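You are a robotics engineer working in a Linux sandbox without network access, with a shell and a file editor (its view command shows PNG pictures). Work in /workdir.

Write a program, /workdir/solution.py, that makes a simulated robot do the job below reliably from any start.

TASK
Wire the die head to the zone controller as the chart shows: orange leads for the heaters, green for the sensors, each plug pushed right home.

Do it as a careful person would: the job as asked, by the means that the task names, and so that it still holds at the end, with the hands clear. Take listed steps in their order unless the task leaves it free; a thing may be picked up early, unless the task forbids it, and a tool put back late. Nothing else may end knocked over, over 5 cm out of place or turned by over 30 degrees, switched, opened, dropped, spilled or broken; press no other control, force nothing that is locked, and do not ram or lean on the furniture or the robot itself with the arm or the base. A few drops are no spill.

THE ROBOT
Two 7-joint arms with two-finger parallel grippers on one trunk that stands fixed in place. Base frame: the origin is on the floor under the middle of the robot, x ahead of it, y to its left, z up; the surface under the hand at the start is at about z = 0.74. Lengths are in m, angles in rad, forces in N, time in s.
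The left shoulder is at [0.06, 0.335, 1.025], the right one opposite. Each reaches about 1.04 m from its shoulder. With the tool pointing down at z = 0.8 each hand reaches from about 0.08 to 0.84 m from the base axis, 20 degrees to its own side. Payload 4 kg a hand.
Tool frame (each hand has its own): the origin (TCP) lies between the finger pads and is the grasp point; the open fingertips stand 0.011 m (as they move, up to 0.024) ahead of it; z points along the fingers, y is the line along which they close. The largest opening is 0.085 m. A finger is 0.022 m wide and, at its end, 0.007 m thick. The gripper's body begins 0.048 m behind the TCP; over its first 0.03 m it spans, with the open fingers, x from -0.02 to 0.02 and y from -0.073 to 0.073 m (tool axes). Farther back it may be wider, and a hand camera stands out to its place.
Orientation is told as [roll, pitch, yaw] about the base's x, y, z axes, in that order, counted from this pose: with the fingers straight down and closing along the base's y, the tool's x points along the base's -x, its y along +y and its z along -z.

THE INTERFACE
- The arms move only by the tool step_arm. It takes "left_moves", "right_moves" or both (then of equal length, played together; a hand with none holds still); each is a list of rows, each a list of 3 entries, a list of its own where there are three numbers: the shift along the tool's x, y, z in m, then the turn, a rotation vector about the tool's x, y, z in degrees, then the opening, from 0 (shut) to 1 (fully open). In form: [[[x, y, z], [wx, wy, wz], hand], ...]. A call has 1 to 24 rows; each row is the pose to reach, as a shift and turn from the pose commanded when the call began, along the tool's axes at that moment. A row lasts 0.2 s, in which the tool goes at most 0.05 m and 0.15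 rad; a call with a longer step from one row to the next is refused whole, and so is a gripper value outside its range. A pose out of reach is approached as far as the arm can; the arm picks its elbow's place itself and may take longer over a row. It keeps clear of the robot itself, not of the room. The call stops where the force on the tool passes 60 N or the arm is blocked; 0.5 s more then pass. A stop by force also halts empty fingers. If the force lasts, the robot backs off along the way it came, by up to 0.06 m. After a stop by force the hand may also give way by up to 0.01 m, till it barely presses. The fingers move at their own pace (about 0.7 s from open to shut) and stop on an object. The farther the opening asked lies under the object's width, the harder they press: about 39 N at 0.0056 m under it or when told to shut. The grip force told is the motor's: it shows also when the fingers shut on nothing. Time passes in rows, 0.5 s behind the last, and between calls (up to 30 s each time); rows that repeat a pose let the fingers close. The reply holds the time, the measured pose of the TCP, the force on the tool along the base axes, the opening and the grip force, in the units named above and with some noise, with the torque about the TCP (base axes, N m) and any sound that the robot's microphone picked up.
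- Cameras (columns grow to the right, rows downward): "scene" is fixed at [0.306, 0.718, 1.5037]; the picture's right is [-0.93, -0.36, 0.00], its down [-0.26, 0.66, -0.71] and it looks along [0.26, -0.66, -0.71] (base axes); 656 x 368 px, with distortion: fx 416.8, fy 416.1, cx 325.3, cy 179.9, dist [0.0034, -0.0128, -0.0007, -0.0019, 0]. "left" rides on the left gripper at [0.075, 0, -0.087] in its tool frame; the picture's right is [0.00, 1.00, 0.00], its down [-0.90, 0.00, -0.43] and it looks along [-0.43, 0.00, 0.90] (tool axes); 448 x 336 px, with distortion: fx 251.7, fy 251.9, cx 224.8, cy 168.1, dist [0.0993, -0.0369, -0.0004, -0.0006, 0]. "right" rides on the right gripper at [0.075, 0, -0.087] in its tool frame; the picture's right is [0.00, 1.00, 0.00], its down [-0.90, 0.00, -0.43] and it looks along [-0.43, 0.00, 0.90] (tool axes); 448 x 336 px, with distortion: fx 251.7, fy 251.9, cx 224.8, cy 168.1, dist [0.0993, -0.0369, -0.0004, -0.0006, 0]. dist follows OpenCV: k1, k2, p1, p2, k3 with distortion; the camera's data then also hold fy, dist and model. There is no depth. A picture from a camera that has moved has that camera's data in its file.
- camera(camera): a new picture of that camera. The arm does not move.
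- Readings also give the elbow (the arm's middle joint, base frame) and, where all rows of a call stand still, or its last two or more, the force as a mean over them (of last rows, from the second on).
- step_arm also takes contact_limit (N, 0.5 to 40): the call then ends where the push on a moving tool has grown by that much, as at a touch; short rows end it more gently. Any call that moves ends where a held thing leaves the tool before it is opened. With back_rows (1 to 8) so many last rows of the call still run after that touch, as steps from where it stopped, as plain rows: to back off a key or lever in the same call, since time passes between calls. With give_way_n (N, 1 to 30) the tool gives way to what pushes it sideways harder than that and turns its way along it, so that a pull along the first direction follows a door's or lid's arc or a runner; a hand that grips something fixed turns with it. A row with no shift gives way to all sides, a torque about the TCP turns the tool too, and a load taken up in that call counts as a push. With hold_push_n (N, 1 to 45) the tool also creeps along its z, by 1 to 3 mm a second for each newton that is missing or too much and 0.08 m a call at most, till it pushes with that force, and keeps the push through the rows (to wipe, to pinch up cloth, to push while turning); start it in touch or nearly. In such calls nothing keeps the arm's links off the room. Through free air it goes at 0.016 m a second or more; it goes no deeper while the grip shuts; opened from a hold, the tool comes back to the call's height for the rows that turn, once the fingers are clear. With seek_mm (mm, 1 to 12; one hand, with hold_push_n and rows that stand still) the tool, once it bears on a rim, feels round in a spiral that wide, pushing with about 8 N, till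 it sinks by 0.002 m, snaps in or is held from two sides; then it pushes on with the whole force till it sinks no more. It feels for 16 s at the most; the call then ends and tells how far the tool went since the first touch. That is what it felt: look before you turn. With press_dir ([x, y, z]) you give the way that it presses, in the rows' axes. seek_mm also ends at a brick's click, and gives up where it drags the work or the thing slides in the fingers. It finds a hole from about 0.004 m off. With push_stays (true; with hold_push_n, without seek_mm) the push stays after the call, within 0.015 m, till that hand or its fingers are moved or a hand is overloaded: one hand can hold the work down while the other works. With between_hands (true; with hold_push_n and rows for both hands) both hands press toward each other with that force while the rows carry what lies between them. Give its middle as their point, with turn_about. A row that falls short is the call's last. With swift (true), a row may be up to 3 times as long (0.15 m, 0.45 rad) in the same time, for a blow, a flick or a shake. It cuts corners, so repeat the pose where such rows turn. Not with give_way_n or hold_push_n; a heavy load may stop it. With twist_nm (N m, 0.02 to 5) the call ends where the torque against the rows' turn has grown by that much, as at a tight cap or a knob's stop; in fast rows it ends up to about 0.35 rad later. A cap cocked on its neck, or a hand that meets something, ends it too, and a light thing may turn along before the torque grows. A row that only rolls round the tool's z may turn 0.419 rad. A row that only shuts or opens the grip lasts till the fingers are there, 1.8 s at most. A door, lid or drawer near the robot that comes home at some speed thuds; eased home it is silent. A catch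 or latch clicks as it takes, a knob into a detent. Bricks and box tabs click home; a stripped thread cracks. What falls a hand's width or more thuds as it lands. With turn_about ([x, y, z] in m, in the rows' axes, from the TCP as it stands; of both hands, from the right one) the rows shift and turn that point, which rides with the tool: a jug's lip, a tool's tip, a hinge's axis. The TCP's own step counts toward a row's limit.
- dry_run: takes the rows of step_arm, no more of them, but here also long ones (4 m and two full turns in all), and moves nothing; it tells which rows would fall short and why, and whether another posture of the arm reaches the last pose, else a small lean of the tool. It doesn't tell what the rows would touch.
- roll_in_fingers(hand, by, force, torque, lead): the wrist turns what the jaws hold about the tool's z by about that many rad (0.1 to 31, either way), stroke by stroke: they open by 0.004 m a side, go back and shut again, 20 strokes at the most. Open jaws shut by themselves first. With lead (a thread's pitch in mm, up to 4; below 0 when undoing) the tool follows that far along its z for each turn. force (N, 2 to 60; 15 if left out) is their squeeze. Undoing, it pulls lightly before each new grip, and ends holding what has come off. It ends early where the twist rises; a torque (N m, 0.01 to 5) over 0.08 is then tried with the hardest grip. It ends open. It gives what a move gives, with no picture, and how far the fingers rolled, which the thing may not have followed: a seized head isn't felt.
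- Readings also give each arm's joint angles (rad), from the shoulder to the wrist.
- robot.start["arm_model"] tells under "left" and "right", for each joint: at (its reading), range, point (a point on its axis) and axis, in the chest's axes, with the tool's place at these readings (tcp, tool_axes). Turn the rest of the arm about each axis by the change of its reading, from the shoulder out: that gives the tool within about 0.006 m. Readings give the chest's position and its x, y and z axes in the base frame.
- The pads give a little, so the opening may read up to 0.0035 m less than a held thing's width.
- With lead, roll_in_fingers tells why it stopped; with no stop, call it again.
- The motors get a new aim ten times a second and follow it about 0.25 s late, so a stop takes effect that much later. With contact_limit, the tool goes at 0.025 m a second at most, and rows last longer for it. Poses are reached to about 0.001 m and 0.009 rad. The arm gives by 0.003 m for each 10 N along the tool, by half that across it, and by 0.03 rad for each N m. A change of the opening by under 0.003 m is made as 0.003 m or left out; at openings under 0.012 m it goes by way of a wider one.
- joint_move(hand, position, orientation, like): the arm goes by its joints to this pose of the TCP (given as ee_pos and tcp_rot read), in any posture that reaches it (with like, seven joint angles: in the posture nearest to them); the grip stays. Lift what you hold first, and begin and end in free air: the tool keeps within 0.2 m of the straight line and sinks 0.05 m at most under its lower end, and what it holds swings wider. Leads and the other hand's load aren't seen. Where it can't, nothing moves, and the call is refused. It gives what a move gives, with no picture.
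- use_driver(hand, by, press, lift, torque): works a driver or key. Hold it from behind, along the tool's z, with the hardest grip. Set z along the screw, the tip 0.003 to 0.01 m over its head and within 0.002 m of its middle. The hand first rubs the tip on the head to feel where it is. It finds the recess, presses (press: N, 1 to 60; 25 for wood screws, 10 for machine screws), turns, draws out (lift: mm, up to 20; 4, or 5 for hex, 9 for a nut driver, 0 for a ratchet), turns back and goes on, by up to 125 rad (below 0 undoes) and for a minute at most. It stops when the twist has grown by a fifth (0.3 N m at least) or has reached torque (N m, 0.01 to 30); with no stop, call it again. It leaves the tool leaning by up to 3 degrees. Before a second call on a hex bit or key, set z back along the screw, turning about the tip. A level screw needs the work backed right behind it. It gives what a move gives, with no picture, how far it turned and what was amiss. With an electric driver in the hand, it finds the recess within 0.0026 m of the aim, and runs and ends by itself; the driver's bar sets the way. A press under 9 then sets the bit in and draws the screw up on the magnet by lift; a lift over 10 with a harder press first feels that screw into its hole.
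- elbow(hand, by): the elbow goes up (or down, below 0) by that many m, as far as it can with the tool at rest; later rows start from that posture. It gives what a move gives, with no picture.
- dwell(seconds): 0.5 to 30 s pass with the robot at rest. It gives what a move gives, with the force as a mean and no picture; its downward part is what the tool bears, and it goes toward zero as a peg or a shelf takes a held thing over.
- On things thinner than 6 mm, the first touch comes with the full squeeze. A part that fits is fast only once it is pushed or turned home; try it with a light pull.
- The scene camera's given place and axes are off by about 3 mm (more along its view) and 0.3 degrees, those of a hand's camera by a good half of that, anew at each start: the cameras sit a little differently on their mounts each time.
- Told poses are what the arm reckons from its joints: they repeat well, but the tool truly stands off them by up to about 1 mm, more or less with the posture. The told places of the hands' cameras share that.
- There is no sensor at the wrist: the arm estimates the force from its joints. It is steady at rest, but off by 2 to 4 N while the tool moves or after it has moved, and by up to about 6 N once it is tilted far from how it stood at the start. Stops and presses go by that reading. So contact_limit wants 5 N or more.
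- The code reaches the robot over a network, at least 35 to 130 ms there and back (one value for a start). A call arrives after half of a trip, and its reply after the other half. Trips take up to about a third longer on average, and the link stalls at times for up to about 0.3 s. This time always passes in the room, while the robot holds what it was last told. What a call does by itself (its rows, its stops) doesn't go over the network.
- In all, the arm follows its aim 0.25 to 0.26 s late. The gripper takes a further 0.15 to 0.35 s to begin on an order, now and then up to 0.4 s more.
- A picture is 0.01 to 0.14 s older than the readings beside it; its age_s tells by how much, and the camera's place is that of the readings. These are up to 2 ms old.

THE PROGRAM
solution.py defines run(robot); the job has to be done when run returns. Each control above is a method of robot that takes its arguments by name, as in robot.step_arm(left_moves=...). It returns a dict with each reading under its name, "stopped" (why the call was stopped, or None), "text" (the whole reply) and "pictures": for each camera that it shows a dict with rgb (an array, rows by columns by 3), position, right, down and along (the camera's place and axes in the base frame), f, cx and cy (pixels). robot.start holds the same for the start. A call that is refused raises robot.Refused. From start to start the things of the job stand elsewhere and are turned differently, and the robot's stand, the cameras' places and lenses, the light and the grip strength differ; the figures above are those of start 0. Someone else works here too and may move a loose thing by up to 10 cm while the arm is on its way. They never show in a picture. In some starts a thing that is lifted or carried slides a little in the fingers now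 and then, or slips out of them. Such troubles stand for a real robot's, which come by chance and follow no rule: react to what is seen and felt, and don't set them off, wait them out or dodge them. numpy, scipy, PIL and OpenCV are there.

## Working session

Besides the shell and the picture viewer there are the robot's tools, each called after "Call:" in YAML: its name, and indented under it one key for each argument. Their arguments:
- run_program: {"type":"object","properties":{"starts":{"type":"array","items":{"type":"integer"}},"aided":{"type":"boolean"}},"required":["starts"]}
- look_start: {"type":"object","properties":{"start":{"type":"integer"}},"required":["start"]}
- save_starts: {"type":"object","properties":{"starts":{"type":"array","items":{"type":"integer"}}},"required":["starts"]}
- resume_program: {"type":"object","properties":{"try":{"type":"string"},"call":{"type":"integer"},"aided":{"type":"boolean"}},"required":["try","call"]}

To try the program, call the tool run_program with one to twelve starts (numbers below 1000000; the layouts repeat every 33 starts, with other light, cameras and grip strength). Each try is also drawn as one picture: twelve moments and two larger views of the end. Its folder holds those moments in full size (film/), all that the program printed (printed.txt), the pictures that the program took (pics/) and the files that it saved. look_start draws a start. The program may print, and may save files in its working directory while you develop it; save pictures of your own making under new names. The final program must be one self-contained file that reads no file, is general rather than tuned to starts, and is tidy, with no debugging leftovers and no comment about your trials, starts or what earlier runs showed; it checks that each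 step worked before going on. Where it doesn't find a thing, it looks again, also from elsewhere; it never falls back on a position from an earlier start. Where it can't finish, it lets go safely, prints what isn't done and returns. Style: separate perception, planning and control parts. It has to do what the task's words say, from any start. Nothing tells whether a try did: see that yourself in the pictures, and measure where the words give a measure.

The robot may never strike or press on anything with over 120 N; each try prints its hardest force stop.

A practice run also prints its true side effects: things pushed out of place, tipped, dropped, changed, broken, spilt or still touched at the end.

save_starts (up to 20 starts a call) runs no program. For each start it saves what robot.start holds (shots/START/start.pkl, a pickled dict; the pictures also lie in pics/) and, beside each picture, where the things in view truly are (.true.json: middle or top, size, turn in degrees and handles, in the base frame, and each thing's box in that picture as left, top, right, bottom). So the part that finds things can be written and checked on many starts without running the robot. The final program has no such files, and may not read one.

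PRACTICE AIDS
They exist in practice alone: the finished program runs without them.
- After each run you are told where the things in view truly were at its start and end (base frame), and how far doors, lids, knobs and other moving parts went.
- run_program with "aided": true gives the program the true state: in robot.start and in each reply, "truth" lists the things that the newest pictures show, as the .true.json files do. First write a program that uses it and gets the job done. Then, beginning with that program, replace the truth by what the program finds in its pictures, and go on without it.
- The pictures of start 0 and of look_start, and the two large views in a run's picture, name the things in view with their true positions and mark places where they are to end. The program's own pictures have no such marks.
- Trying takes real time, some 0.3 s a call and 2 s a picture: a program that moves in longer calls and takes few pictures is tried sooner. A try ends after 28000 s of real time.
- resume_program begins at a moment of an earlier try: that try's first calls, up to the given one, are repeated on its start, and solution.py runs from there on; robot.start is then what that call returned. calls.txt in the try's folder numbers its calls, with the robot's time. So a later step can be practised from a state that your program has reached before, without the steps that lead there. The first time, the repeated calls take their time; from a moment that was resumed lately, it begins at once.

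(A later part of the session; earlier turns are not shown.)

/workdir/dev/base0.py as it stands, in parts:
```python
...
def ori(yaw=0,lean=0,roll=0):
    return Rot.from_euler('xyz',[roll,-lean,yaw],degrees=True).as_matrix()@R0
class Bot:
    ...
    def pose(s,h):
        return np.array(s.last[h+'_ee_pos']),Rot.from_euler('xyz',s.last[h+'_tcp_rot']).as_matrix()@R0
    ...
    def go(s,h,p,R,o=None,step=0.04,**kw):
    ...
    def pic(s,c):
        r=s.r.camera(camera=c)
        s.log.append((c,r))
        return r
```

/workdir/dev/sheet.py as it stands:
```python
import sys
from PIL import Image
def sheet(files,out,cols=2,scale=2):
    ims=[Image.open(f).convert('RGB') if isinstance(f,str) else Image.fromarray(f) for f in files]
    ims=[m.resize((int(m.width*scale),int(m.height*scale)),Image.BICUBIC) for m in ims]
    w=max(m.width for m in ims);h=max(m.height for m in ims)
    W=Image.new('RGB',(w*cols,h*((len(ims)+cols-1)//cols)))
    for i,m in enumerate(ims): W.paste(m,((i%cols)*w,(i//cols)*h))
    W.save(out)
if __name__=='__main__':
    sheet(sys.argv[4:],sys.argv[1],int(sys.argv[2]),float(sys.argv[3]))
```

View /workdir/v/a.png

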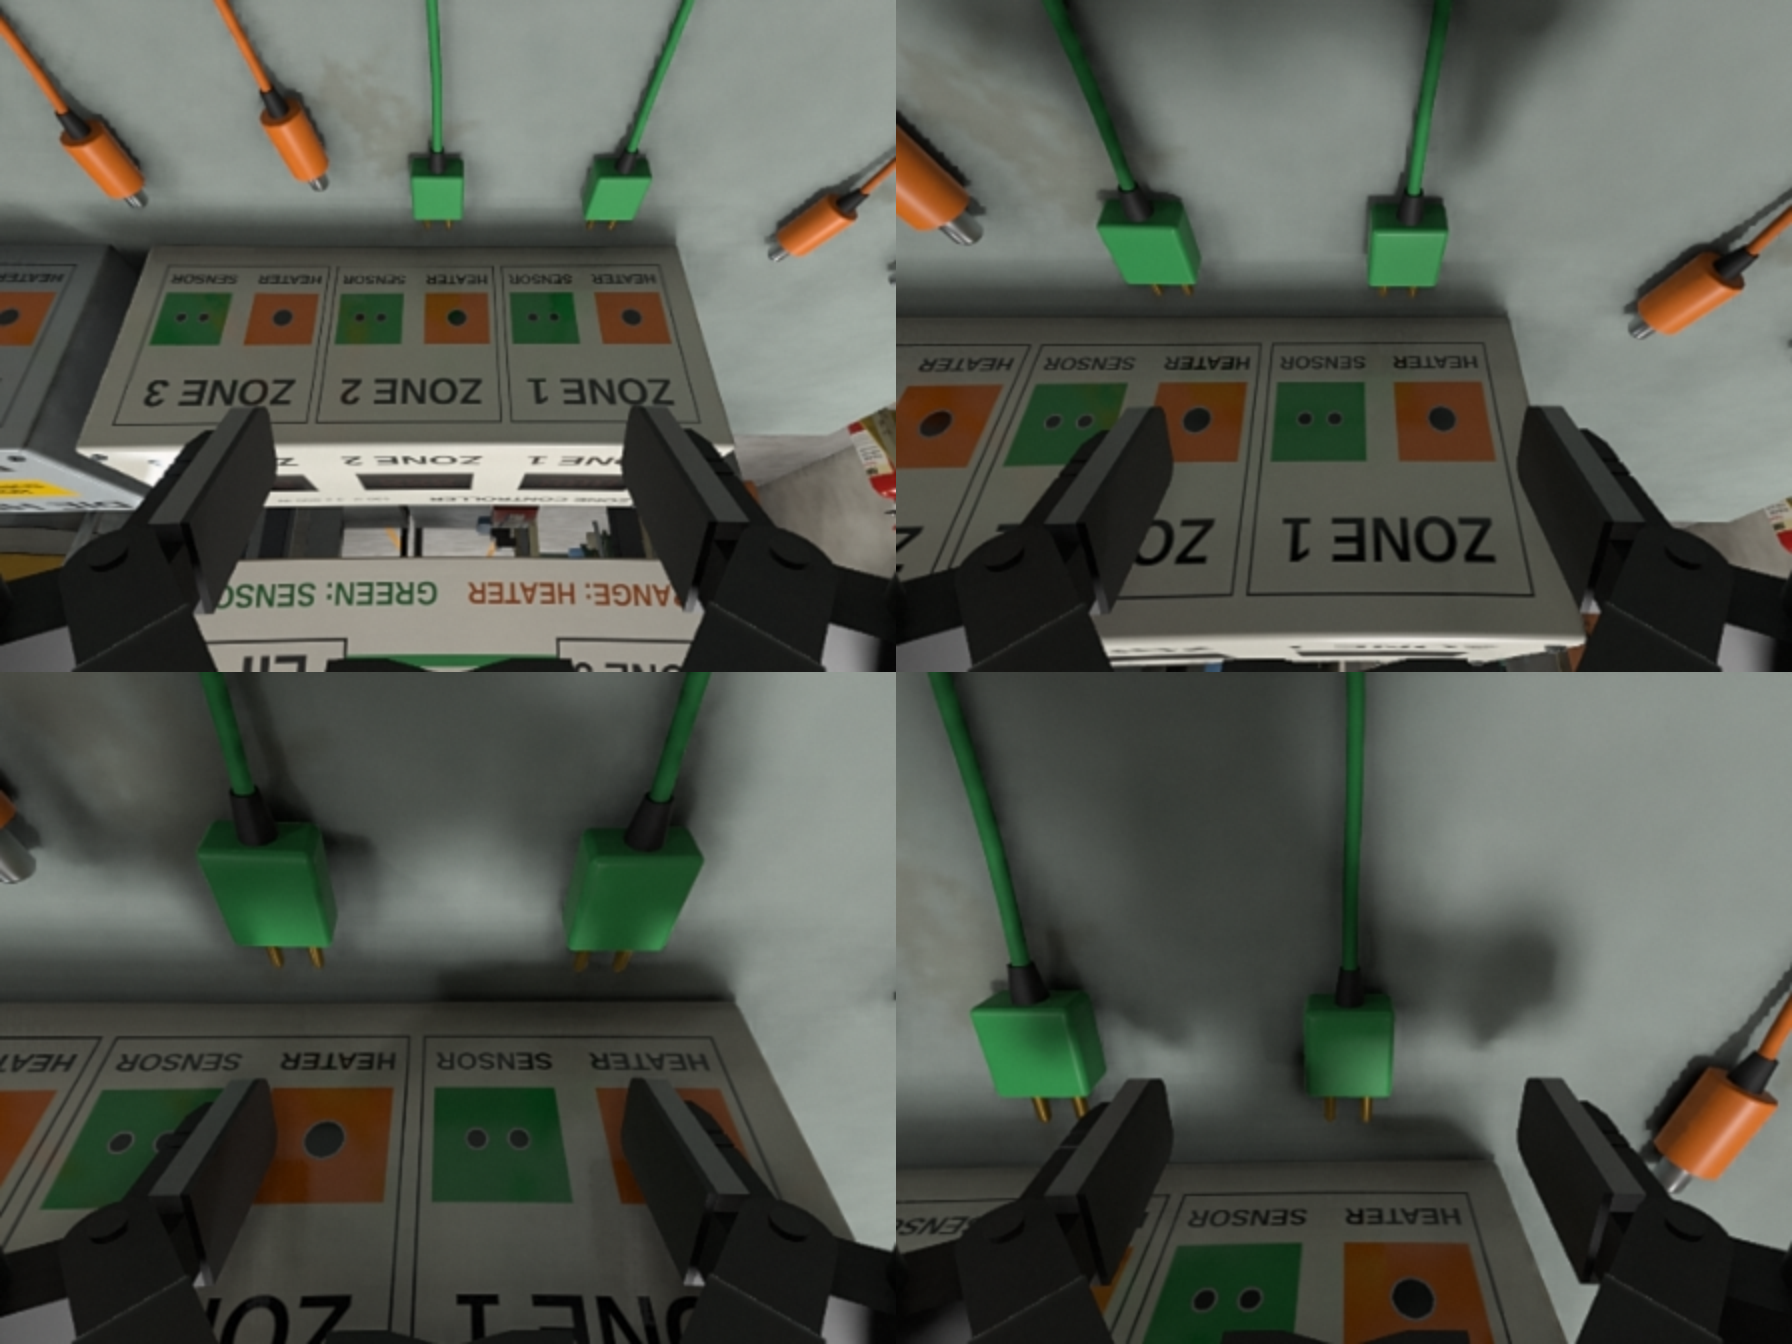

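View /workdir/v/b.png

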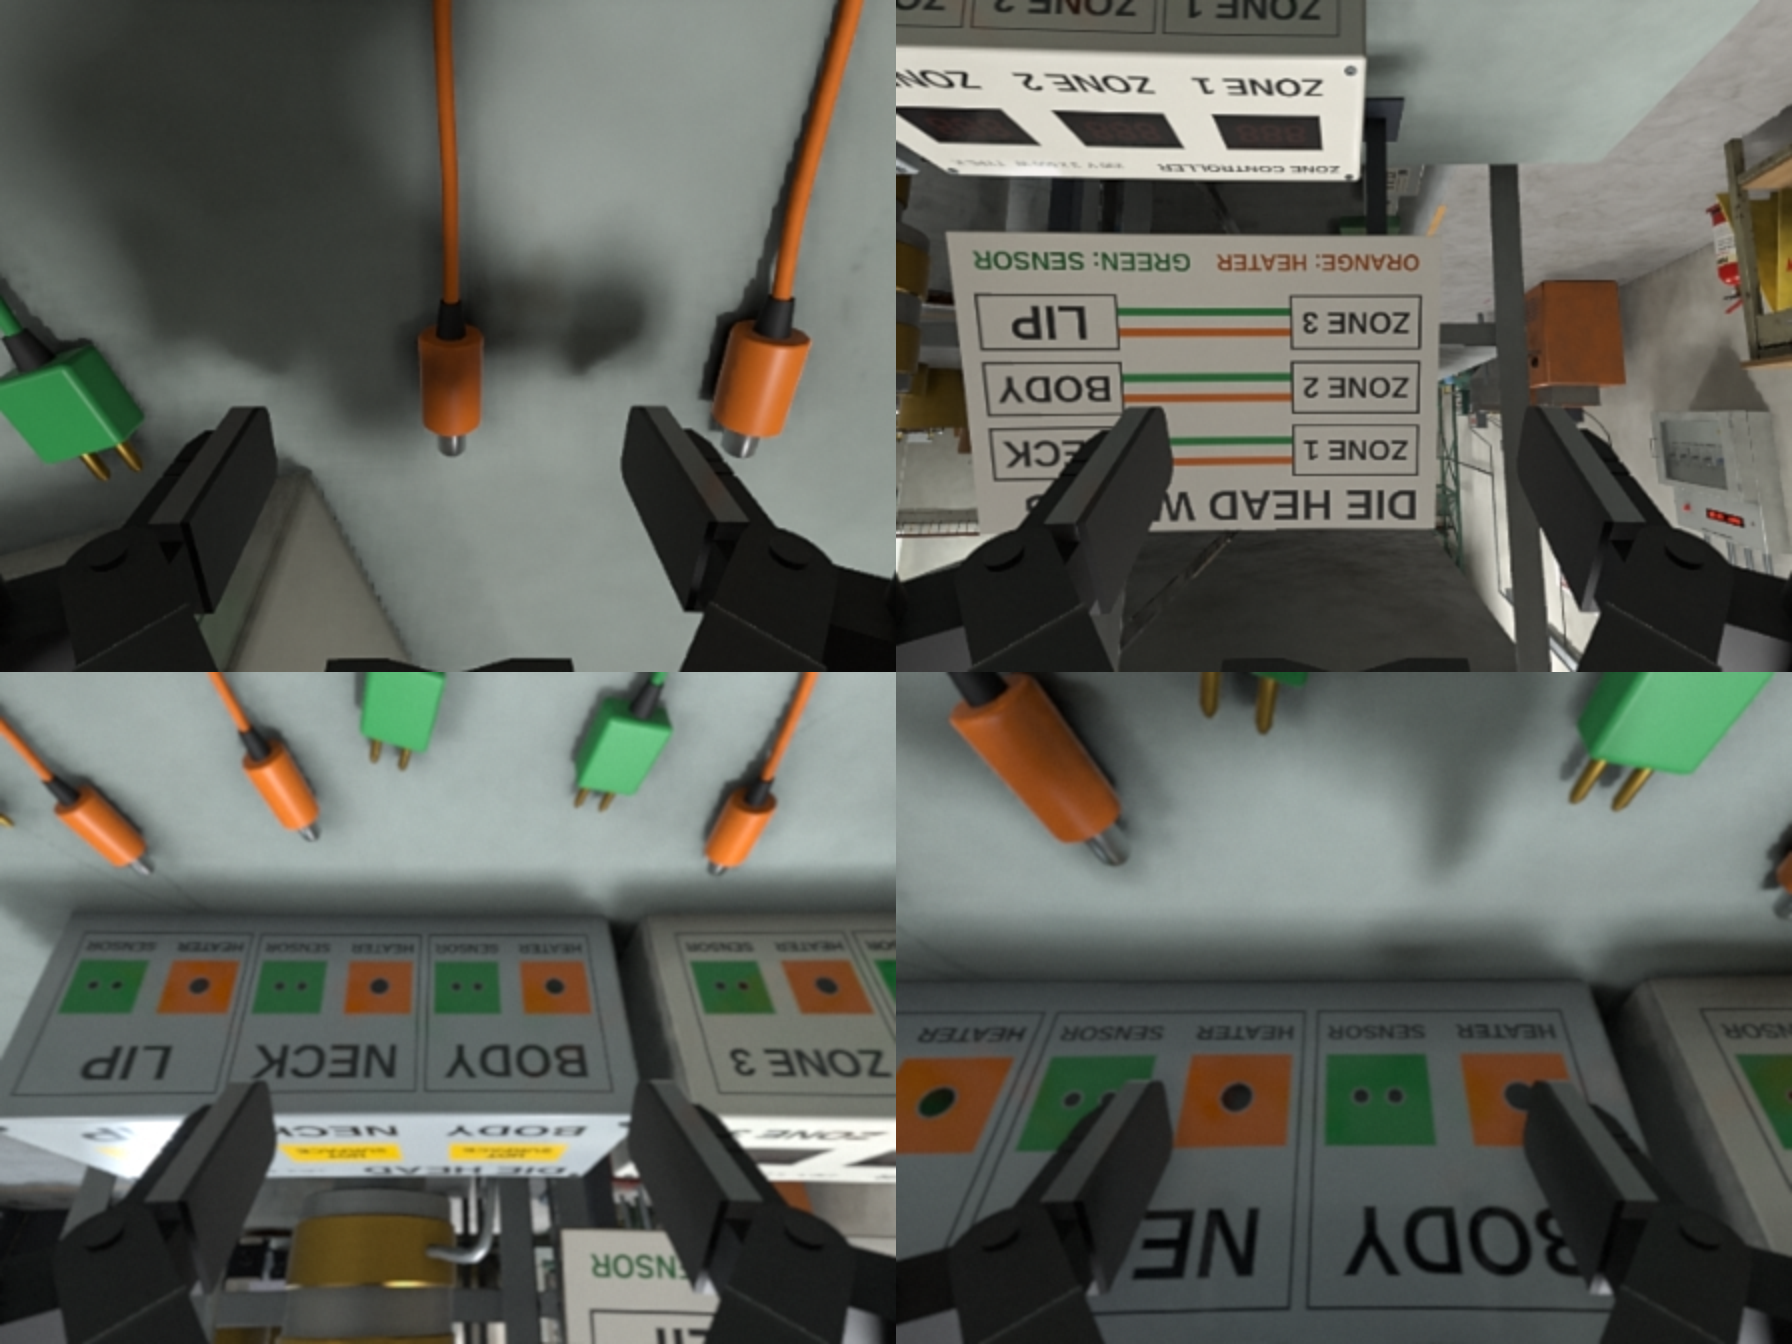

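```bash
cd /workdir; cat > dev/cam0.py <<'EOF'
import numpy as np, cv2, pickle
np.set_printoptions(precision=4,suppress=True,linewidth=200)
class Cam:
    def __init__(s,p):
        s.p=np.array(p['position'],float); R=np.array([p['right'],p['down'],p['along']],float)
        u,_,v=np.linalg.svd(R); s.R=u@v
        s.K=np.array([[p['f'],0,p['cx']],[0,p['fy'],p['cy']],[0,0,1]]); s.d=np.array(p['dist'],float); s.rgb=p.get('rgb')
    def proj(s,X):
        X=np.asarray(X,float); c=(X.reshape(-1,3)-s.p)@s.R.T
        x=c[:,0]/c[:,2]; y=c[:,1]/c[:,2]; r=x*x+y*y; k1,k2,p1,p2,k3=s.d
        g=1+k1*r+k2*r*r+k3*r**3
        u=x*g+2*p1*x*y+p2*(r+2*x*x); v=y*g+p1*(r+2*y*y)+2*p2*x*y
        out=np.stack([u*s.K[0,0]+s.K[0,2],v*s.K[1,1]+s.K[1,2]],-1); out[(c[:,2]<0.01)|(r>2)]=-1e4
        return out.reshape(X.shape[:-1]+(2,))
    def ray(s,uv):
        n=cv2.undistortPoints(np.array(uv,float).reshape(-1,1,2),s.K,s.d).reshape(-1,2)
        d=np.c_[n,np.ones(len(n))]@s.R
        return d/np.linalg.norm(d,axis=1,keepdims=True)
    def warp(s,o,a,b,na,nb):
        i,j=np.meshgrid(np.arange(na),np.arange(nb))
        uv=s.proj(np.array(o)+i[...,None]*np.array(a)+j[...,None]*np.array(b)).astype(np.float32)
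        return cv2.remap(s.rgb,uv[...,0],uv[...,1],cv2.INTER_CUBIC)
def tri(obs):
    A=np.zeros((3,3));b=np.zeros(3)
    for c,uv in obs:
        d=c.ray(uv)[0]; M=np.eye(3)-np.outer(d,d); A+=M;b+=M@c.p
    X=np.linalg.solve(A,b)
    return X,[np.round(c.proj(X)-uv,1) for c,uv in obs]
EOF
cat > /tmp/a.py <<'EOF'
import sys; sys.path.insert(0,'dev')
from cam0 import *
L=pickle.load(open('runs/002_start0/log.pkl','rb'))
C=[Cam(r['pictures'][c]) for c,r in L]
print(L[0][1]['pictures']['left'].keys())
def px(k,x,y): return (C[k],np.array([(x%896)/2-.25,(y%672)/2-.25]))
print('Z1 heater',tri([px(0,631,317),px(1,1441,419),px(3,1413,1298)]))
print('Z1 sens a',tri([px(0,554,317),px(1,1335,419),px(2,519,1139),px(3,1250,1299)]))
print('Z1 sens b',tri([px(0,533,317),px(1,1305,419),px(2,477,1139),px(3,1205,1299)]))
print('Z2 heater',tri([px(0,457,317),px(1,1197,420),px(2,324,1139)]))
print('Z3 heater',tri([px(0,282,317),px(1,935,422),px(6,826,986)]))
print('body sens',tri([px(6,478,986),px(7,1395,1096)]))
print('neck heater',tri([px(6,379,986),px(7,1237,1097)]))
print('lip heater',tri([px(6,199,986),px(7,937,1102)]))
print('corner',tri([px(0,676,246),px(1,1507,318),px(2,733,1002),px(3,1493,1162)]))
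print('topcorner',tri([px(0,735,447),px(1,1583,636),px(5,1365,57)]))
EOF
python3 /tmp/a.py
```

```text
dict_keys(['position', 'right', 'down', 'along', 'f', 'cx', 'cy', 'fy', 'dist', 'model', 'age_s', 'rgb'])
Z1 heater (array([0.6655, 0.2251, 0.7877]), [array([ 0.5, -0.6]), array([ 0.1, -0.5]), array([-1. ,  2.6])])
Z1 sens a (array([0.6655, 0.1849, 0.7875]), [array([ 0.4, -0.6]), array([-0.3, -0.6]), array([0. , 0.2]), array([-0.5,  2.3])])
Z1 sens b (array([0.6652, 0.1738, 0.7876]), [array([ 0.3, -0.6]), array([-0.1, -0.6]), array([0. , 0.1]), array([-0.8,  2.6])])
Z2 heater (array([0.6668, 0.1331, 0.7871]), [array([-0.1, -0.1]), array([-0.1, -0.4]), array([0.3, 0.8])])
Z3 heater (array([0.3851, 0.2164, 0.9782]), [array([-10140.8, -10158.2]), array([-10019.2, -10210.8]), array([-10412.8, -10156.8])])
body sens (array([0.5048, 0.0551, 0.9644]), [array([-10238.8, -10156.8]), array([-10249.2, -10211.8])])
neck heater (array([-1.3273,  0.3757,  1.4834]), [array([-10189.2, -10156.8]), array([-10170.2, -10212.2])])
lip heater (array([-0.7471,  0.8238,  1.3168]), [array([-10099.2, -10156.8]), array([-10020.2, -10214.8])])
corner (array([0.6649, 0.2575, 0.7409]), [array([ 0.2, -0.8]), array([-0.5, -0.9]), array([1.4, 1. ]), array([-0.6,  1.6])])
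topcorner (array([0.6051, 0.2718, 0.8668]), [array([ 70.7, -13.2]), array([112.,  24.]), array([-10234.2, -10028.2])])
```

```bash
cd /workdir; cat > /tmp/a.py <<'EOF'
import sys; sys.path.insert(0,'dev')
from cam0 import *
from sheet import sheet
L=pickle.load(open('runs/002_start0/log.pkl','rb'))
C=[Cam(r['pictures'][c]) for c,r in L]
def px(k,x,y): return (C[k],np.array([(x%896)/2-.25,(y%672)/2-.25]))
print('Z3 heater',tri([px(0,282,317),px(1,935,422),px(7,826,986)]))
print('body sens',tri([px(7,478,986),px(8,1395,1096)]))
print('neck heater',tri([px(7,379,986),px(8,1237,1097)]))
print('lip heater',tri([px(7,199,986),px(8,937,1102)]))
print('topcorner',tri([px(0,735,447),px(1,1583,636),px(6,1365,57)]))
s=0.0004
n=np.array([0.0014,-0.092,0]); n/=np.linalg.norm(n)
A=C[0].warp([0.6647,0.28,0.87],n*s,[0,0,-s],900,360)
B=C[7].warp([0.6647,0.28,0.87]+n*0.26,n*s,[0,0,-s],900,360)
sheet([A,B],'v/a.png',1,2)
for t in L[3][1]['truth']: print(t)
EOF
python3 /tmp/a.py
```

```text
Z3 heater (array([0.6652, 0.0413, 0.7877]), [array([ 0.2, -0.4]), array([-0.4,  0.4]), array([-0.1,  0.1])])
body sens (array([ 0.6626, -0.1356,  0.7885]), [array([ 0., -0.]), array([-0.,  0.])])
neck heater (array([ 0.6652, -0.1878,  0.787 ]), [array([0.2, 0.1]), array([-0.4, -0.2])])
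lip heater (array([ 0.6645, -0.2806,  0.7875]), [array([-0. , -0.1]), array([0.1, 0.1])])
topcorner (array([0.6696, 0.2597, 0.8559]), [array([-0.6, -0.3]), array([0.4, 0.9]), array([ 0.3, -0.2])])
{'name': 'orange heater lead', 'centre': [0.517, 0.403, 0.743], 'corners': [[0.648, 0.407, 0.749], [0.436, 0.461, 0.742], [0.42, 0.403, 0.742], [0.622, 0.324, 0.749]], 'top_z': 0.749}
{'name': 'orange heater plug', 'centre': [0.67, 0.4, 0.749], 'size': [0.018, 0.018, 0.05], 'yaw': -108.0, 'tilt': 90, 'foot_top_z': [0.739, 0.759]}
{'name': 'orange heater plug', 'centre': [0.644, 0.317, 0.749], 'size': [0.018, 0.018, 0.05], 'yaw': -108.0, 'tilt': 90, 'foot_top_z': [0.74, 0.758]}
{'name': 'green sensor lead', 'centre': [0.471, 0.169, 0.743], 'corners': [[0.594, 0.124, 0.747], [0.595, 0.21, 0.747], [0.377, 0.201, 0.742], [0.381, 0.137, 0.742]], 'top_z': 0.747}
{'name': 'green sensor plug', 'centre': [0.619, 0.209, 0.747], 'size': [0.025, 0.014, 0.051], 'yaw': -91.0, 'tilt': 90, 'foot_top_z': [0.74, 0.754]}
{'name': 'green sensor plug', 'centre': [0.618, 0.123, 0.747], 'size': [0.025, 0.014, 0.051], 'yaw': -91.0, 'tilt': 90, 'foot_top_z': [0.74, 0.754]}
{'name': 'orange heater lead', 'centre': [0.45, -0.009, 0.743], 'corners': [[0.577, -0.025, 0.749], [0.565, 0.059, 0.749], [0.351, -0.003, 0.745], [0.368, -0.061, 0.744]], 'top_z': 0.749}
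{'name': 'orange heater plug', 'centre': [0.588, 0.063, 0.749], 'size': [0.018, 0.018, 0.05], 'yaw': -79.0, 'tilt': 90, 'foot_top_z': [0.739, 0.759]}
{'name': 'orange heater plug', 'centre': [0.6, -0.023, 0.749], 'size': [0.018, 0.018, 0.05], 'yaw': -86.0, 'tilt': 90, 'foot_top_z': [0.739, 0.759]}
{'name': 'green sensor lead', 'centre': [0.413, -0.084, 0.743], 'corners': [[0.541, -0.081, 0.747], [0.331, -0.025, 0.742], [0.319, -0.084, 0.742], [0.522, -0.161, 0.747]], 'top_z': 0.747}
{'name': 'green sensor plug', 'centre': [0.564, -0.085, 0.747], 'size': [0.025, 0.014, 0.051], 'yaw': -101.0, 'tilt': 90, 'foot_top_z': [0.74, 0.754]}
{'name': 'green sensor plug', 'centre': [0.545, -0.167, 0.747], 'size': [0.025, 0.014, 0.051], 'yaw': -107.0, 'tilt': 90, 'foot_top_z': [0.74, 0.754]}
{'name': 'orange heater lead', 'centre': [0.448, -0.298, 0.743], 'corners': [[0.579, -0.307, 0.749], [0.556, -0.224, 0.749], [0.349, -0.293, 0.742], [0.366, -0.351, 0.742]], 'top_z': 0.749}
{'name': 'orange heater plug', 'centre': [0.579, -0.218, 0.749], 'size': [0.018, 0.018, 0.05], 'yaw': -75.0, 'tilt': 90, 'foot_top_z': [0.739, 0.759]}
{'name': 'orange heater plug', 'centre': [0.601, -0.301, 0.749], 'size': [0.018, 0.018, 0.05], 'yaw': -75.0, 'tilt': 90, 'foot_top_z': [0.74, 0.758]}
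{'name': 'green sensor lead', 'centre': [0.464, -0.455, 0.743], 'corners': [[0.595, -0.444, 0.747], [0.56, -0.366, 0.747], [0.365, -0.465, 0.742], [0.392, -0.52, 0.742]], 'top_z': 0.747}
```

View /workdir/v/a.png

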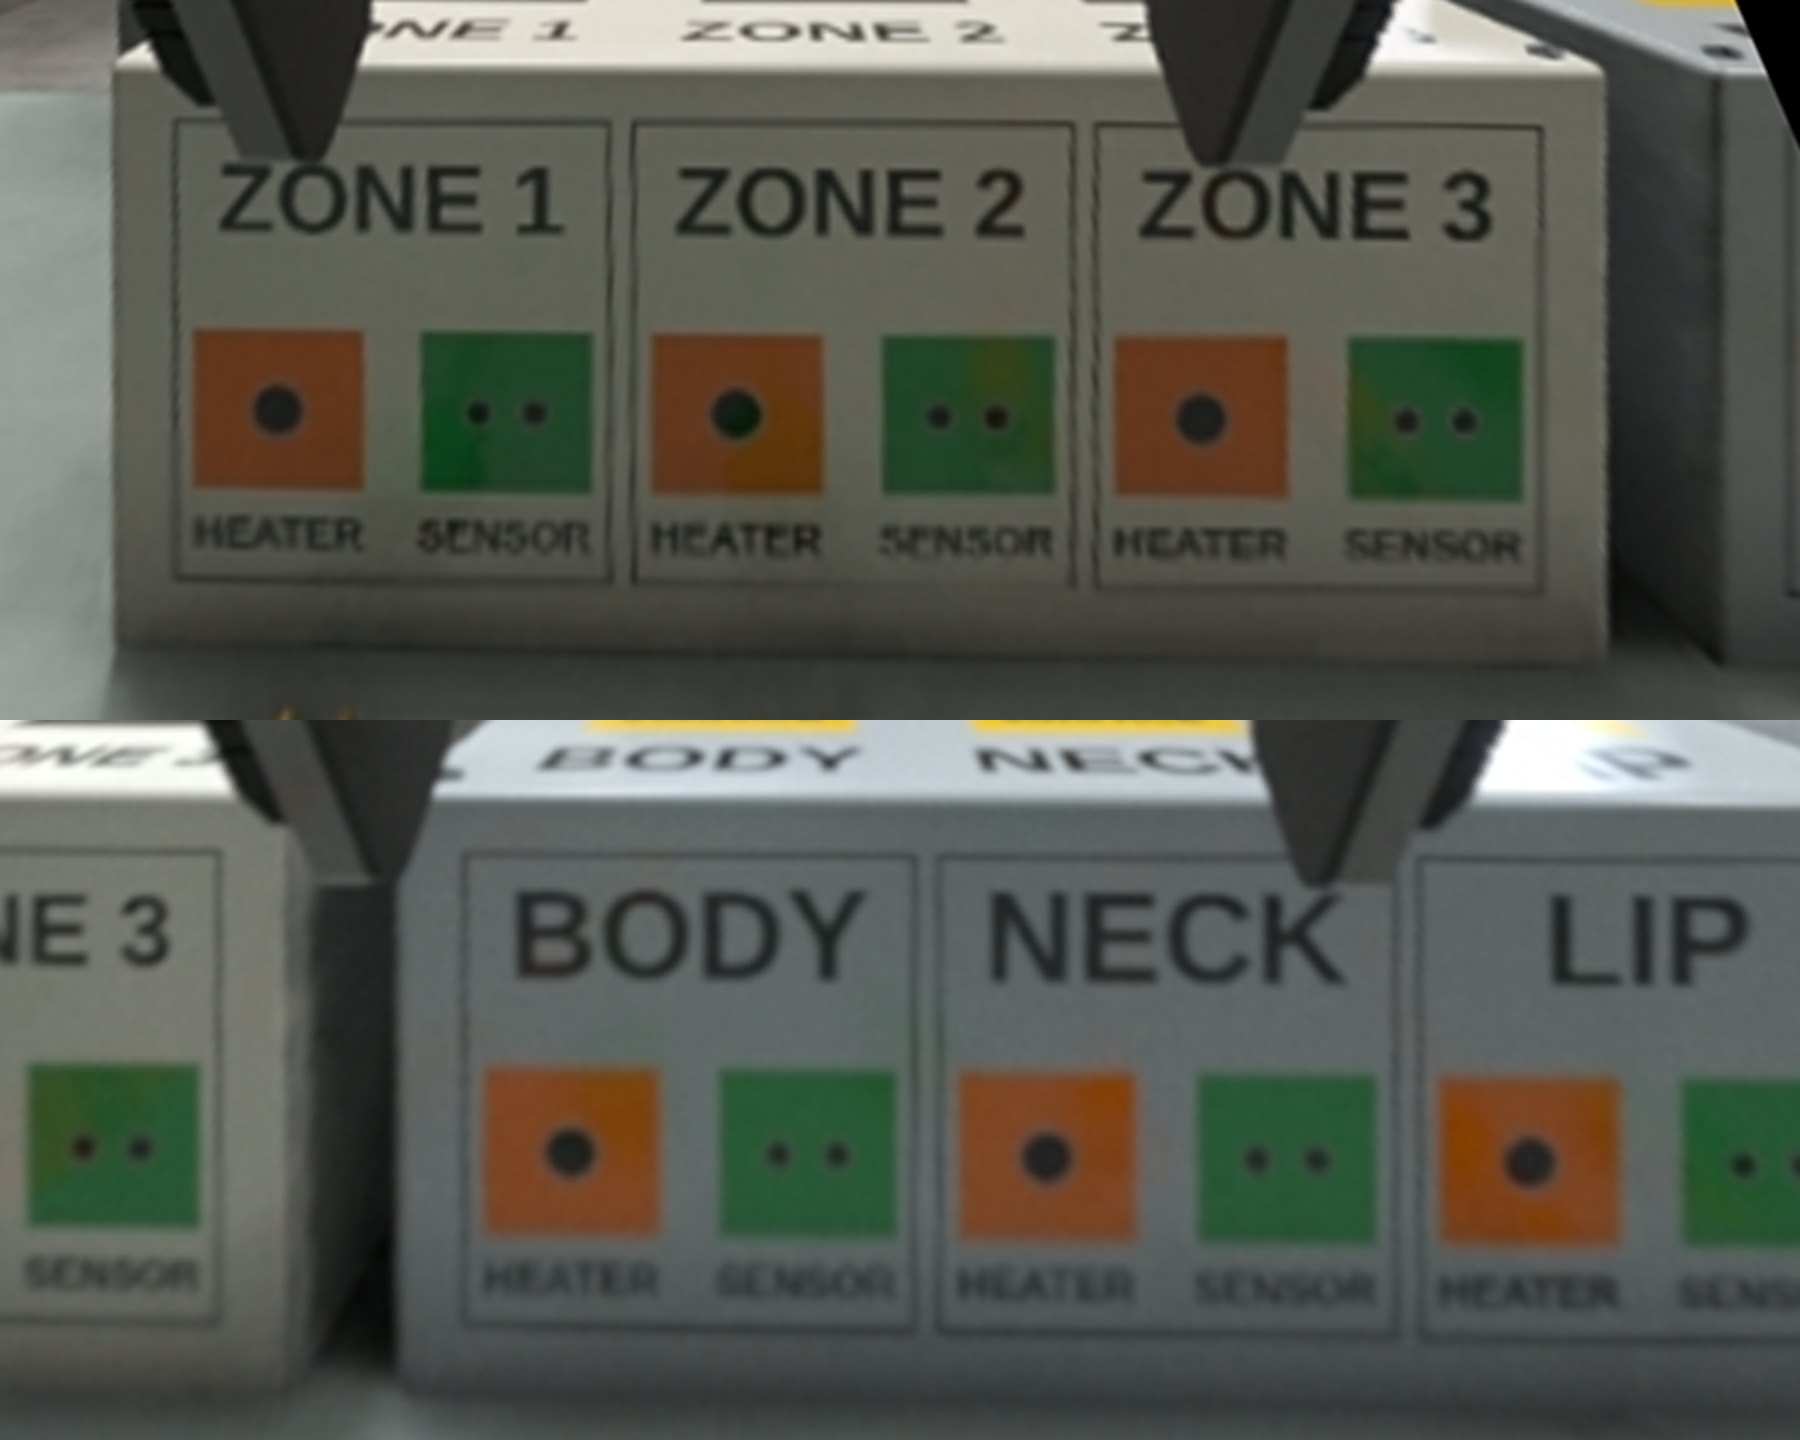

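```bash
cd /workdir; cat > /tmp/a.py <<'EOF'
import sys; sys.path.insert(0,'dev')
from cam0 import *
from sheet import sheet
L=pickle.load(open('runs/002_start0/log.pkl','rb'))
C=[Cam(r['pictures'][c]) for c,r in L]
s=0.0001
out=[]
def top(k,c,yaw,z):
    a=np.array([np.cos(np.radians(yaw)),np.sin(np.radians(yaw)),0]); b=np.cross([0,0,1],a)
    im=C[k].warp(np.array([c[0],c[1],z])-a*0.04+b*0.025,a*s,-b*s,800,500)
    for i in range(0,800,50): cv2.line(im,(i,0),(i,20 if i%100 else 40),(255,255,0),1)
    for i in range(0,500,50): cv2.line(im,(0,i),(20,i),(255,255,0),1)
    cv2.drawMarker(im,(400,250),(255,0,255))
    return im
out=[top(3,[0.619,0.209],-1,0.754),top(3,[0.619,0.209],-1,0.747),top(4,[0.619,0.209],-1,0.754),top(4,[0.619,0.209],-1,0.747),top(5,[0.644,0.317],-18,0.749),top(8,[0.564,-0.085],-11,0.747)]
sheet(out,'v/a.png',2,1)
EOF
python3 /tmp/a.py
```

```text
(no output)
```

View /workdir/v/a.png

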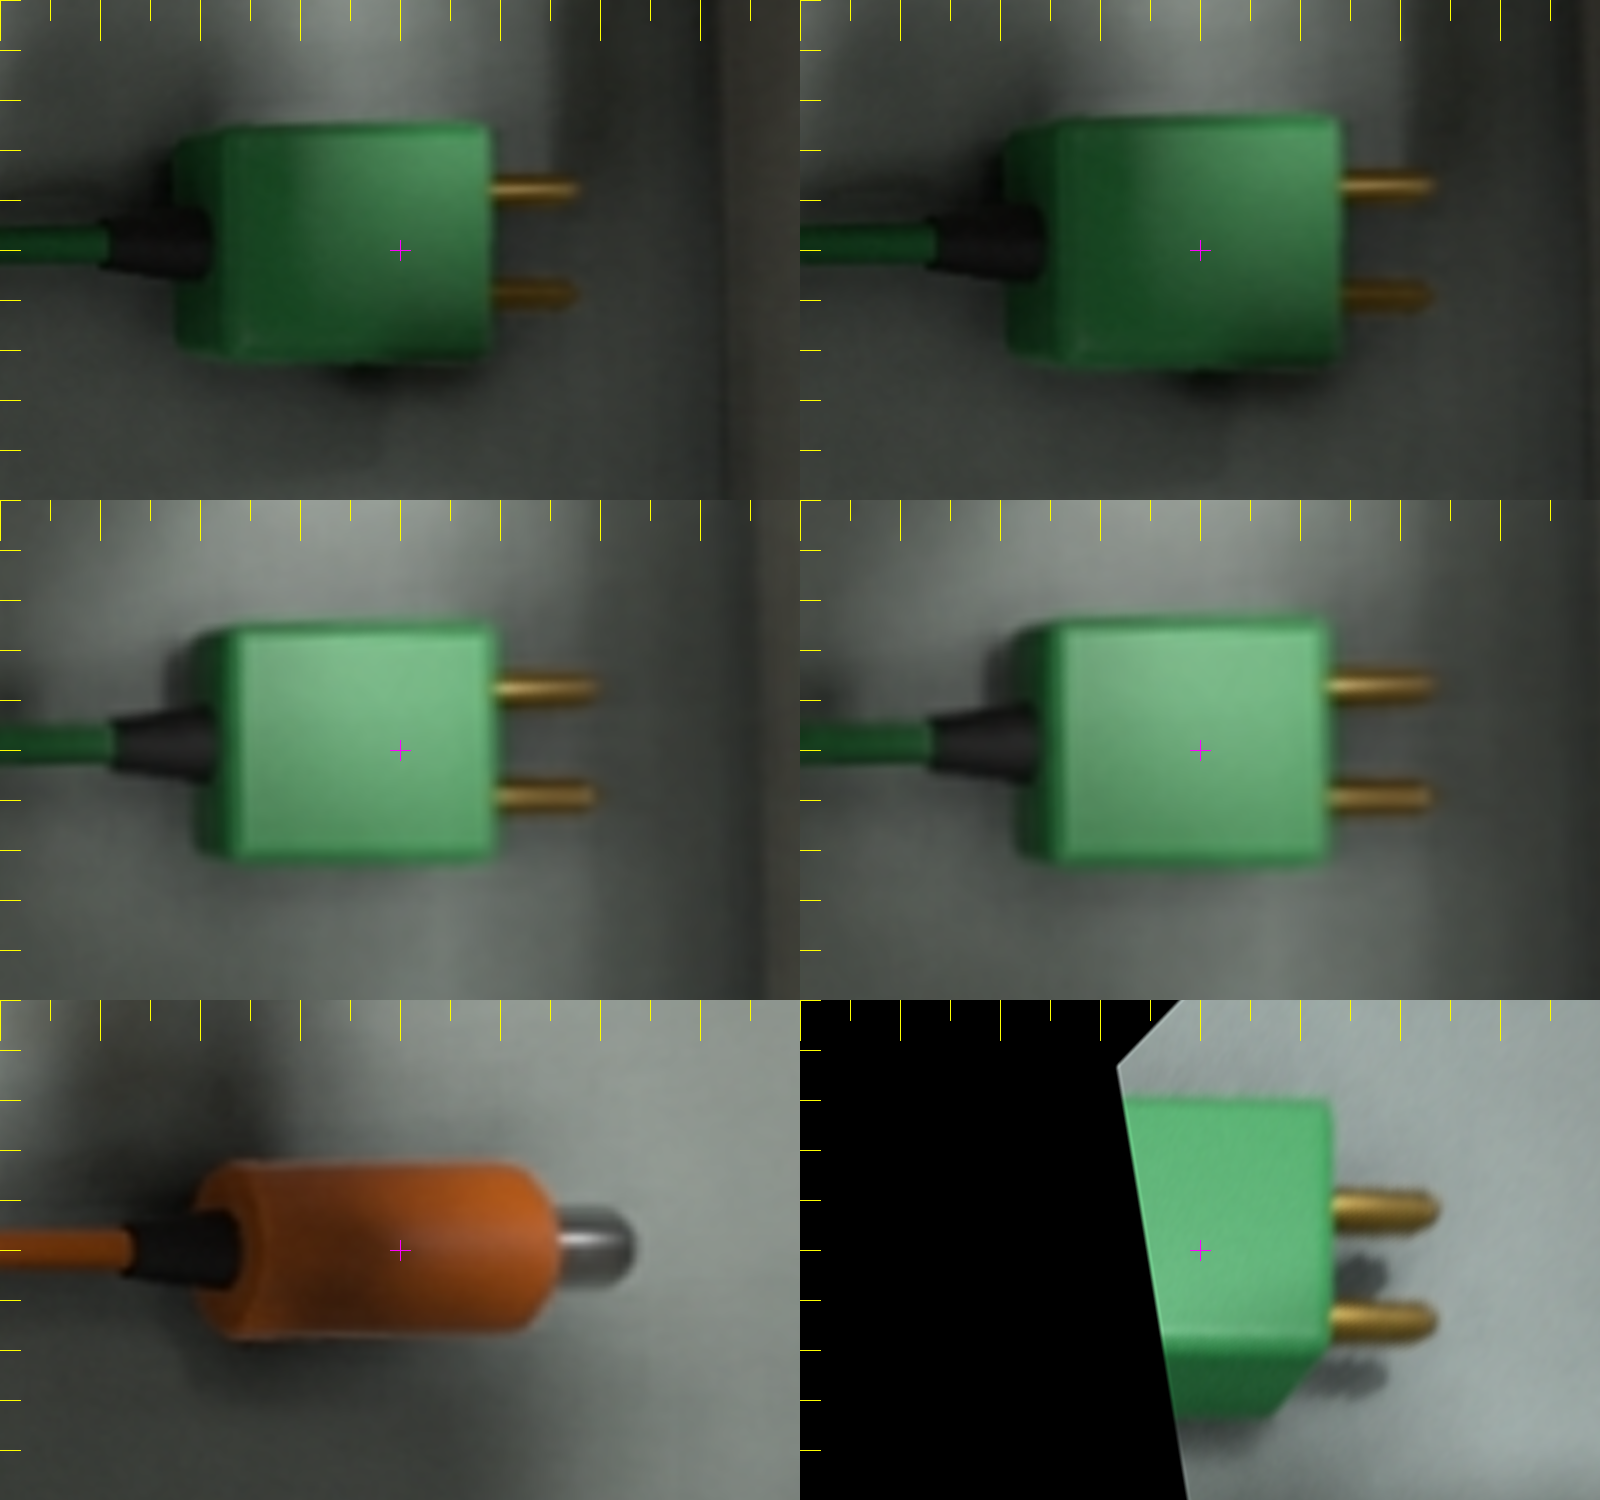

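```bash
cd /workdir; cat dev/base0.py - > solution.py <<'EOF'
def grip_pose(c,yaw,lean,back,tipz):
    R=ori(yaw,lean); a=np.array([np.cos(np.radians(yaw)),np.sin(np.radians(yaw)),0])
    tip=np.array([c[0],c[1],tipz+0.011*np.sin(np.radians(lean))])-a*back
    return tip-R[:,2]*0.0235,R,a
def show(r,h):
    print('   ',r['t'],r[h+'_ee_pos'],r[h+'_tcp_rot'],'F',r[h+'_force'],r[h+'_wrist_torque'],r[h+'_width'],r[h+'_finger_force'],r['stopped'],[l for l in r['text'].split('\n') if 'sound' in l or 'click' in l or 'hear' in l])
def one(b,h,c,yaw,w,sock,front):
    p,R,a=grip_pose(c,yaw,15,0.005,0.7415)
    b.go(h,p+[0,0,0.06],R,(w+0.014)/0.085); b.pic(h)
    b.go(h,p,R,step=0.02); b.pic(h)
    show(b.go(h,p,R,0.0),h); b.pic(h)
    off=R.T@(np.array(c)-b.pose(h)[0])
    print('off',off)
    b.go(h,p+[0,0,0.05],R); r=b.pic(h)
    print([t for t in r['truth'] if 'plug' in t['name'] and t['centre'][2]>0.76])
    R=ori(0,15)
    p=np.array(sock)-[0.0255+0.008,0,0]-R@off
    b.go(h,p-[0.02,0,0],R,step=0.02); b.pic(h)
    b.go(h,p,R,step=0.02); r=b.pic(h)
    print([t for t in r['truth'] if 'plug' in t['name'] and t['centre'][2]>0.76])
    for k in range(14):
        p0,Rr=b.pose(h)
        b.last=b.r.step_arm(**{h+'_moves':[[(Rr.T@[0.002,0,0]).tolist(),[0,0,0],0.0]]})
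        show(b.last,h)
        print([ (t['centre'],t['yaw'],t['tilt']) for t in b.last['truth'] if 'plug' in t['name'] and t['centre'][2]>0.76 and abs(t['centre'][1]-sock[1])<0.02])
        if b.last[h+'_force'][0]<-35: break
    print(b.last['text'])
    b.pic(h)
    p0,Rr=b.pose(h)
    show(b.go(h,p0,Rr,(w+0.010)/0.085),h); b.pic(h)
    b.go(h,p0+[-0.02,0,0.06],Rr); r=b.pic(h)
    print([t for t in r['truth'] if 'plug' in t['name'] and t['centre'][2]>0.76])
    b.go(h,p0+[-0.05,0,0.15],Rr); b.pic('scene')
def run(robot):
    b=Bot(robot)
    one(b,'left',[0.619,0.209,0.747],-1,0.025,[0.6655,0.1793,0.7878],0.0105)
    one(b,'left',[0.644,0.317,0.749],-18,0.018,[0.6655,0.2251,0.7878],0.013)
    pickle.dump(b.log,open('log.pkl','wb'))
EOF
```

```text
(no output)
```

Call:
run_program:
  starts: [0]
  aided: true

```text
start 0: the program ran to its end; ended at 50 s after 66 calls; force stops 0; side effects: none; picture: runs/003_start0/film.png
truly, at the start (base frame, m): orange heater lead middle [0.517, 0.403, 0.743]; orange heater plug middle [0.67, 0.4, 0.749], turned -108.0 degrees; orange heater plug middle [0.644, 0.317, 0.749], turned -108.0 degrees; green sensor lead middle [0.471, 0.169, 0.743]; green sensor plug middle [0.619, 0.209, 0.747], turned -91.0 degrees; green sensor plug middle [0.618, 0.123, 0.747], turned -91.0 degrees; orange heater lead middle [0.45, -0.009, 0.743]; orange heater plug middle [0.588, 0.063, 0.749], turned -79.0 degrees; orange heater plug middle [0.6, -0.023, 0.749], turned -86.0 degrees; green sensor lead middle [0.413, -0.084, 0.743]; green sensor plug middle [0.564, -0.085, 0.747], turned -101.0 degrees; green sensor plug middle [0.545, -0.167, 0.747], turned -107.0 degrees; orange heater lead middle [0.448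, -0.298, 0.743]; orange heater plug middle [0.579, -0.218, 0.749], turned -75.0 degrees; orange heater plug middle [0.601, -0.301, 0.749], turned -75.0 degrees; green sensor lead middle [0.464, -0.455, 0.743]
truly, at the end (base frame, m): orange heater lead middle [0.515, 0.333, 0.743]; orange heater plug middle [0.67, 0.399, 0.749], turned -96.0 degrees; orange heater plug middle [0.64, 0.209, 0.749], turned -109.0 degrees; green sensor lead middle [0.481, 0.164, 0.743]; green sensor plug middle [0.639, 0.184, 0.747], turned -95.0 degrees; green sensor plug middle [0.618, 0.123, 0.747], turned -91.0 degrees; orange heater lead middle [0.45, -0.009, 0.743]; orange heater plug middle [0.588, 0.063, 0.749], turned -79.0 degrees; orange heater plug middle [0.6, -0.023, 0.749], turned -86.0 degrees; green sensor lead middle [0.413, -0.084, 0.743]; green sensor plug middle [0.564, -0.085, 0.747], turned -101.0 degrees; green sensor plug middle [0.545, -0.167, 0.747], turned -107.0 degrees; orange heater lead middle [0.448, -0.298, 0.743]; orange heater plug middle [0.579, -0.218, 0.749], turned -75.0 degrees; orange heater plug middle [0.601, -0.301, 0.749], turned -75.0 degrees; green sensor lead middle [0.464, -0.455, 0.743]
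6 None []
[([0.64, 0.224, 0.787], -90.0, 89)]
    39.7 [0.6304, 0.2249, 0.8061] [-0.002, -0.248, -0.002] F [-7.7, -1.0, 6.9] [-0.05, 0.38, -0.08] 0.0179 39.2 None []
[([0.64, 0.224, 0.787], -90.0, 89)]
    40.5 [0.6304, 0.2249, 0.806] [0.0, -0.243, -0.004] F [-12.0, -0.7, 8.4] [-0.01, 0.39, -0.06] 0.0179 39.4 None []
[([0.64, 0.224, 0.787], -90.0, 89)]
    41.3 [0.6305, 0.2248, 0.8059] [0.002, -0.24, -0.004] F [-16.0, 0.0, 9.8] [-0.03, 0.44, -0.07] 0.0179 39.2 None []
[([0.64, 0.224, 0.787], -90.0, 89)]
    42.1 [0.6305, 0.2248, 0.8058] [0.0, -0.238, -0.005] F [-18.2, -0.1, 10.9] [-0.04, 0.42, -0.08] 0.0179 38.7 None []
[([0.64, 0.224, 0.787], -90.0, 89)]
    42.9 [0.6307, 0.2248, 0.8058] [0.002, -0.232, -0.005] F [-21.8, 0.3, 11.3] [-0.03, 0.45, -0.06] 0.0179 38.8 None []
[([0.64, 0.224, 0.787], -90.0, 88)]
    43.8 [0.631, 0.2247, 0.8055] [0.003, -0.227, -0.003] F [-25.7, 0.6, 12.3] [-0.02, 0.55, -0.02] 0.0179 39.2 None []
[([0.64, 0.224, 0.786], -90.0, 90)]
    44.6 [0.6311, 0.2246, 0.8053] [0.003, -0.223, -0.003] F [-29.9, 1.4, 13.7] [-0.01, 0.61, 0.01] 0.0179 38.8 None []
[([0.64, 0.224, 0.786], -90.0, 90)]
    45.4 [0.631, 0.2246, 0.8046] [0.006, -0.22, -0.004] F [-32.4, 1.3, 13.5] [-0.06, 0.64, 0.0] 0.0179 38.9 None []
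[([0.64, 0.224, 0.785], -90.0, 91)]
t: 45.4
left_ee_pos: [0.631, 0.2246, 0.8046]
left_tcp_rot: [0.006, -0.22, -0.004]
left_force: [-32.4, 1.3, 13.5]
left_wrist_torque: [-0.06, 0.64, 0.0]
left_width: 0.0179
left_finger_force: 38.9
left_joint angles: [-0.129, 0.859, -0.576, 1.566, 0.764, 0.724, 2.353]
left_elbow: [0.373, 0.3771, 1.3021]
right_ee_pos: [0.4325, -0.1533, 1.0689]
right_tcp_rot: [0.002, 0.002, 0.0]
right_force: [-0.2, 0.4, 0.3]
right_wrist_torque: [-0.03, -0.08, -0.07]
right_width: 0.0852
right_finger_force: 0.0
right_joint angles: [-0.079, 0.328, -0.724, 1.477, 0.216, 1.419, 2.491]
right_elbow: [0.1909, -0.3471, 1.424]
left joints allow a turn about the tool's z of: [0.873, -6.283]
chest position: [-0.001, -0.0002, 1.0248]
chest axes: [[1.0, 0.0, 0.0009], [0.0, 1.0, 0.0], [-0.0009, 0.0, 1.0]]
go left t 47.5 err [ 0.0004  0.0007 -0.0013] [-0.1114  0.115  -0.0249] F [-0.1, -1.7, 3.8] w 0.0276 None []
    47.5 [0.6314, 0.2253, 0.8033] [0.004, -0.218, -0.004] F [-0.1, -1.7, 3.8] [0.05, 0.22, -0.01] 0.0276 0.0 None []
go left t 48.6 err [0.0146 0.0003 0.0023] [-0.3429 -2.2332 -0.0816] F [1.5, -1.1, 2.6] w 0.0276 None []
[]
go left t 50.1 err [ 0.     -0.0008  0.0004] [-0.0559  0.0001  0.3313] F [1.1, -1.4, 3.5] w 0.0276 None []
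```

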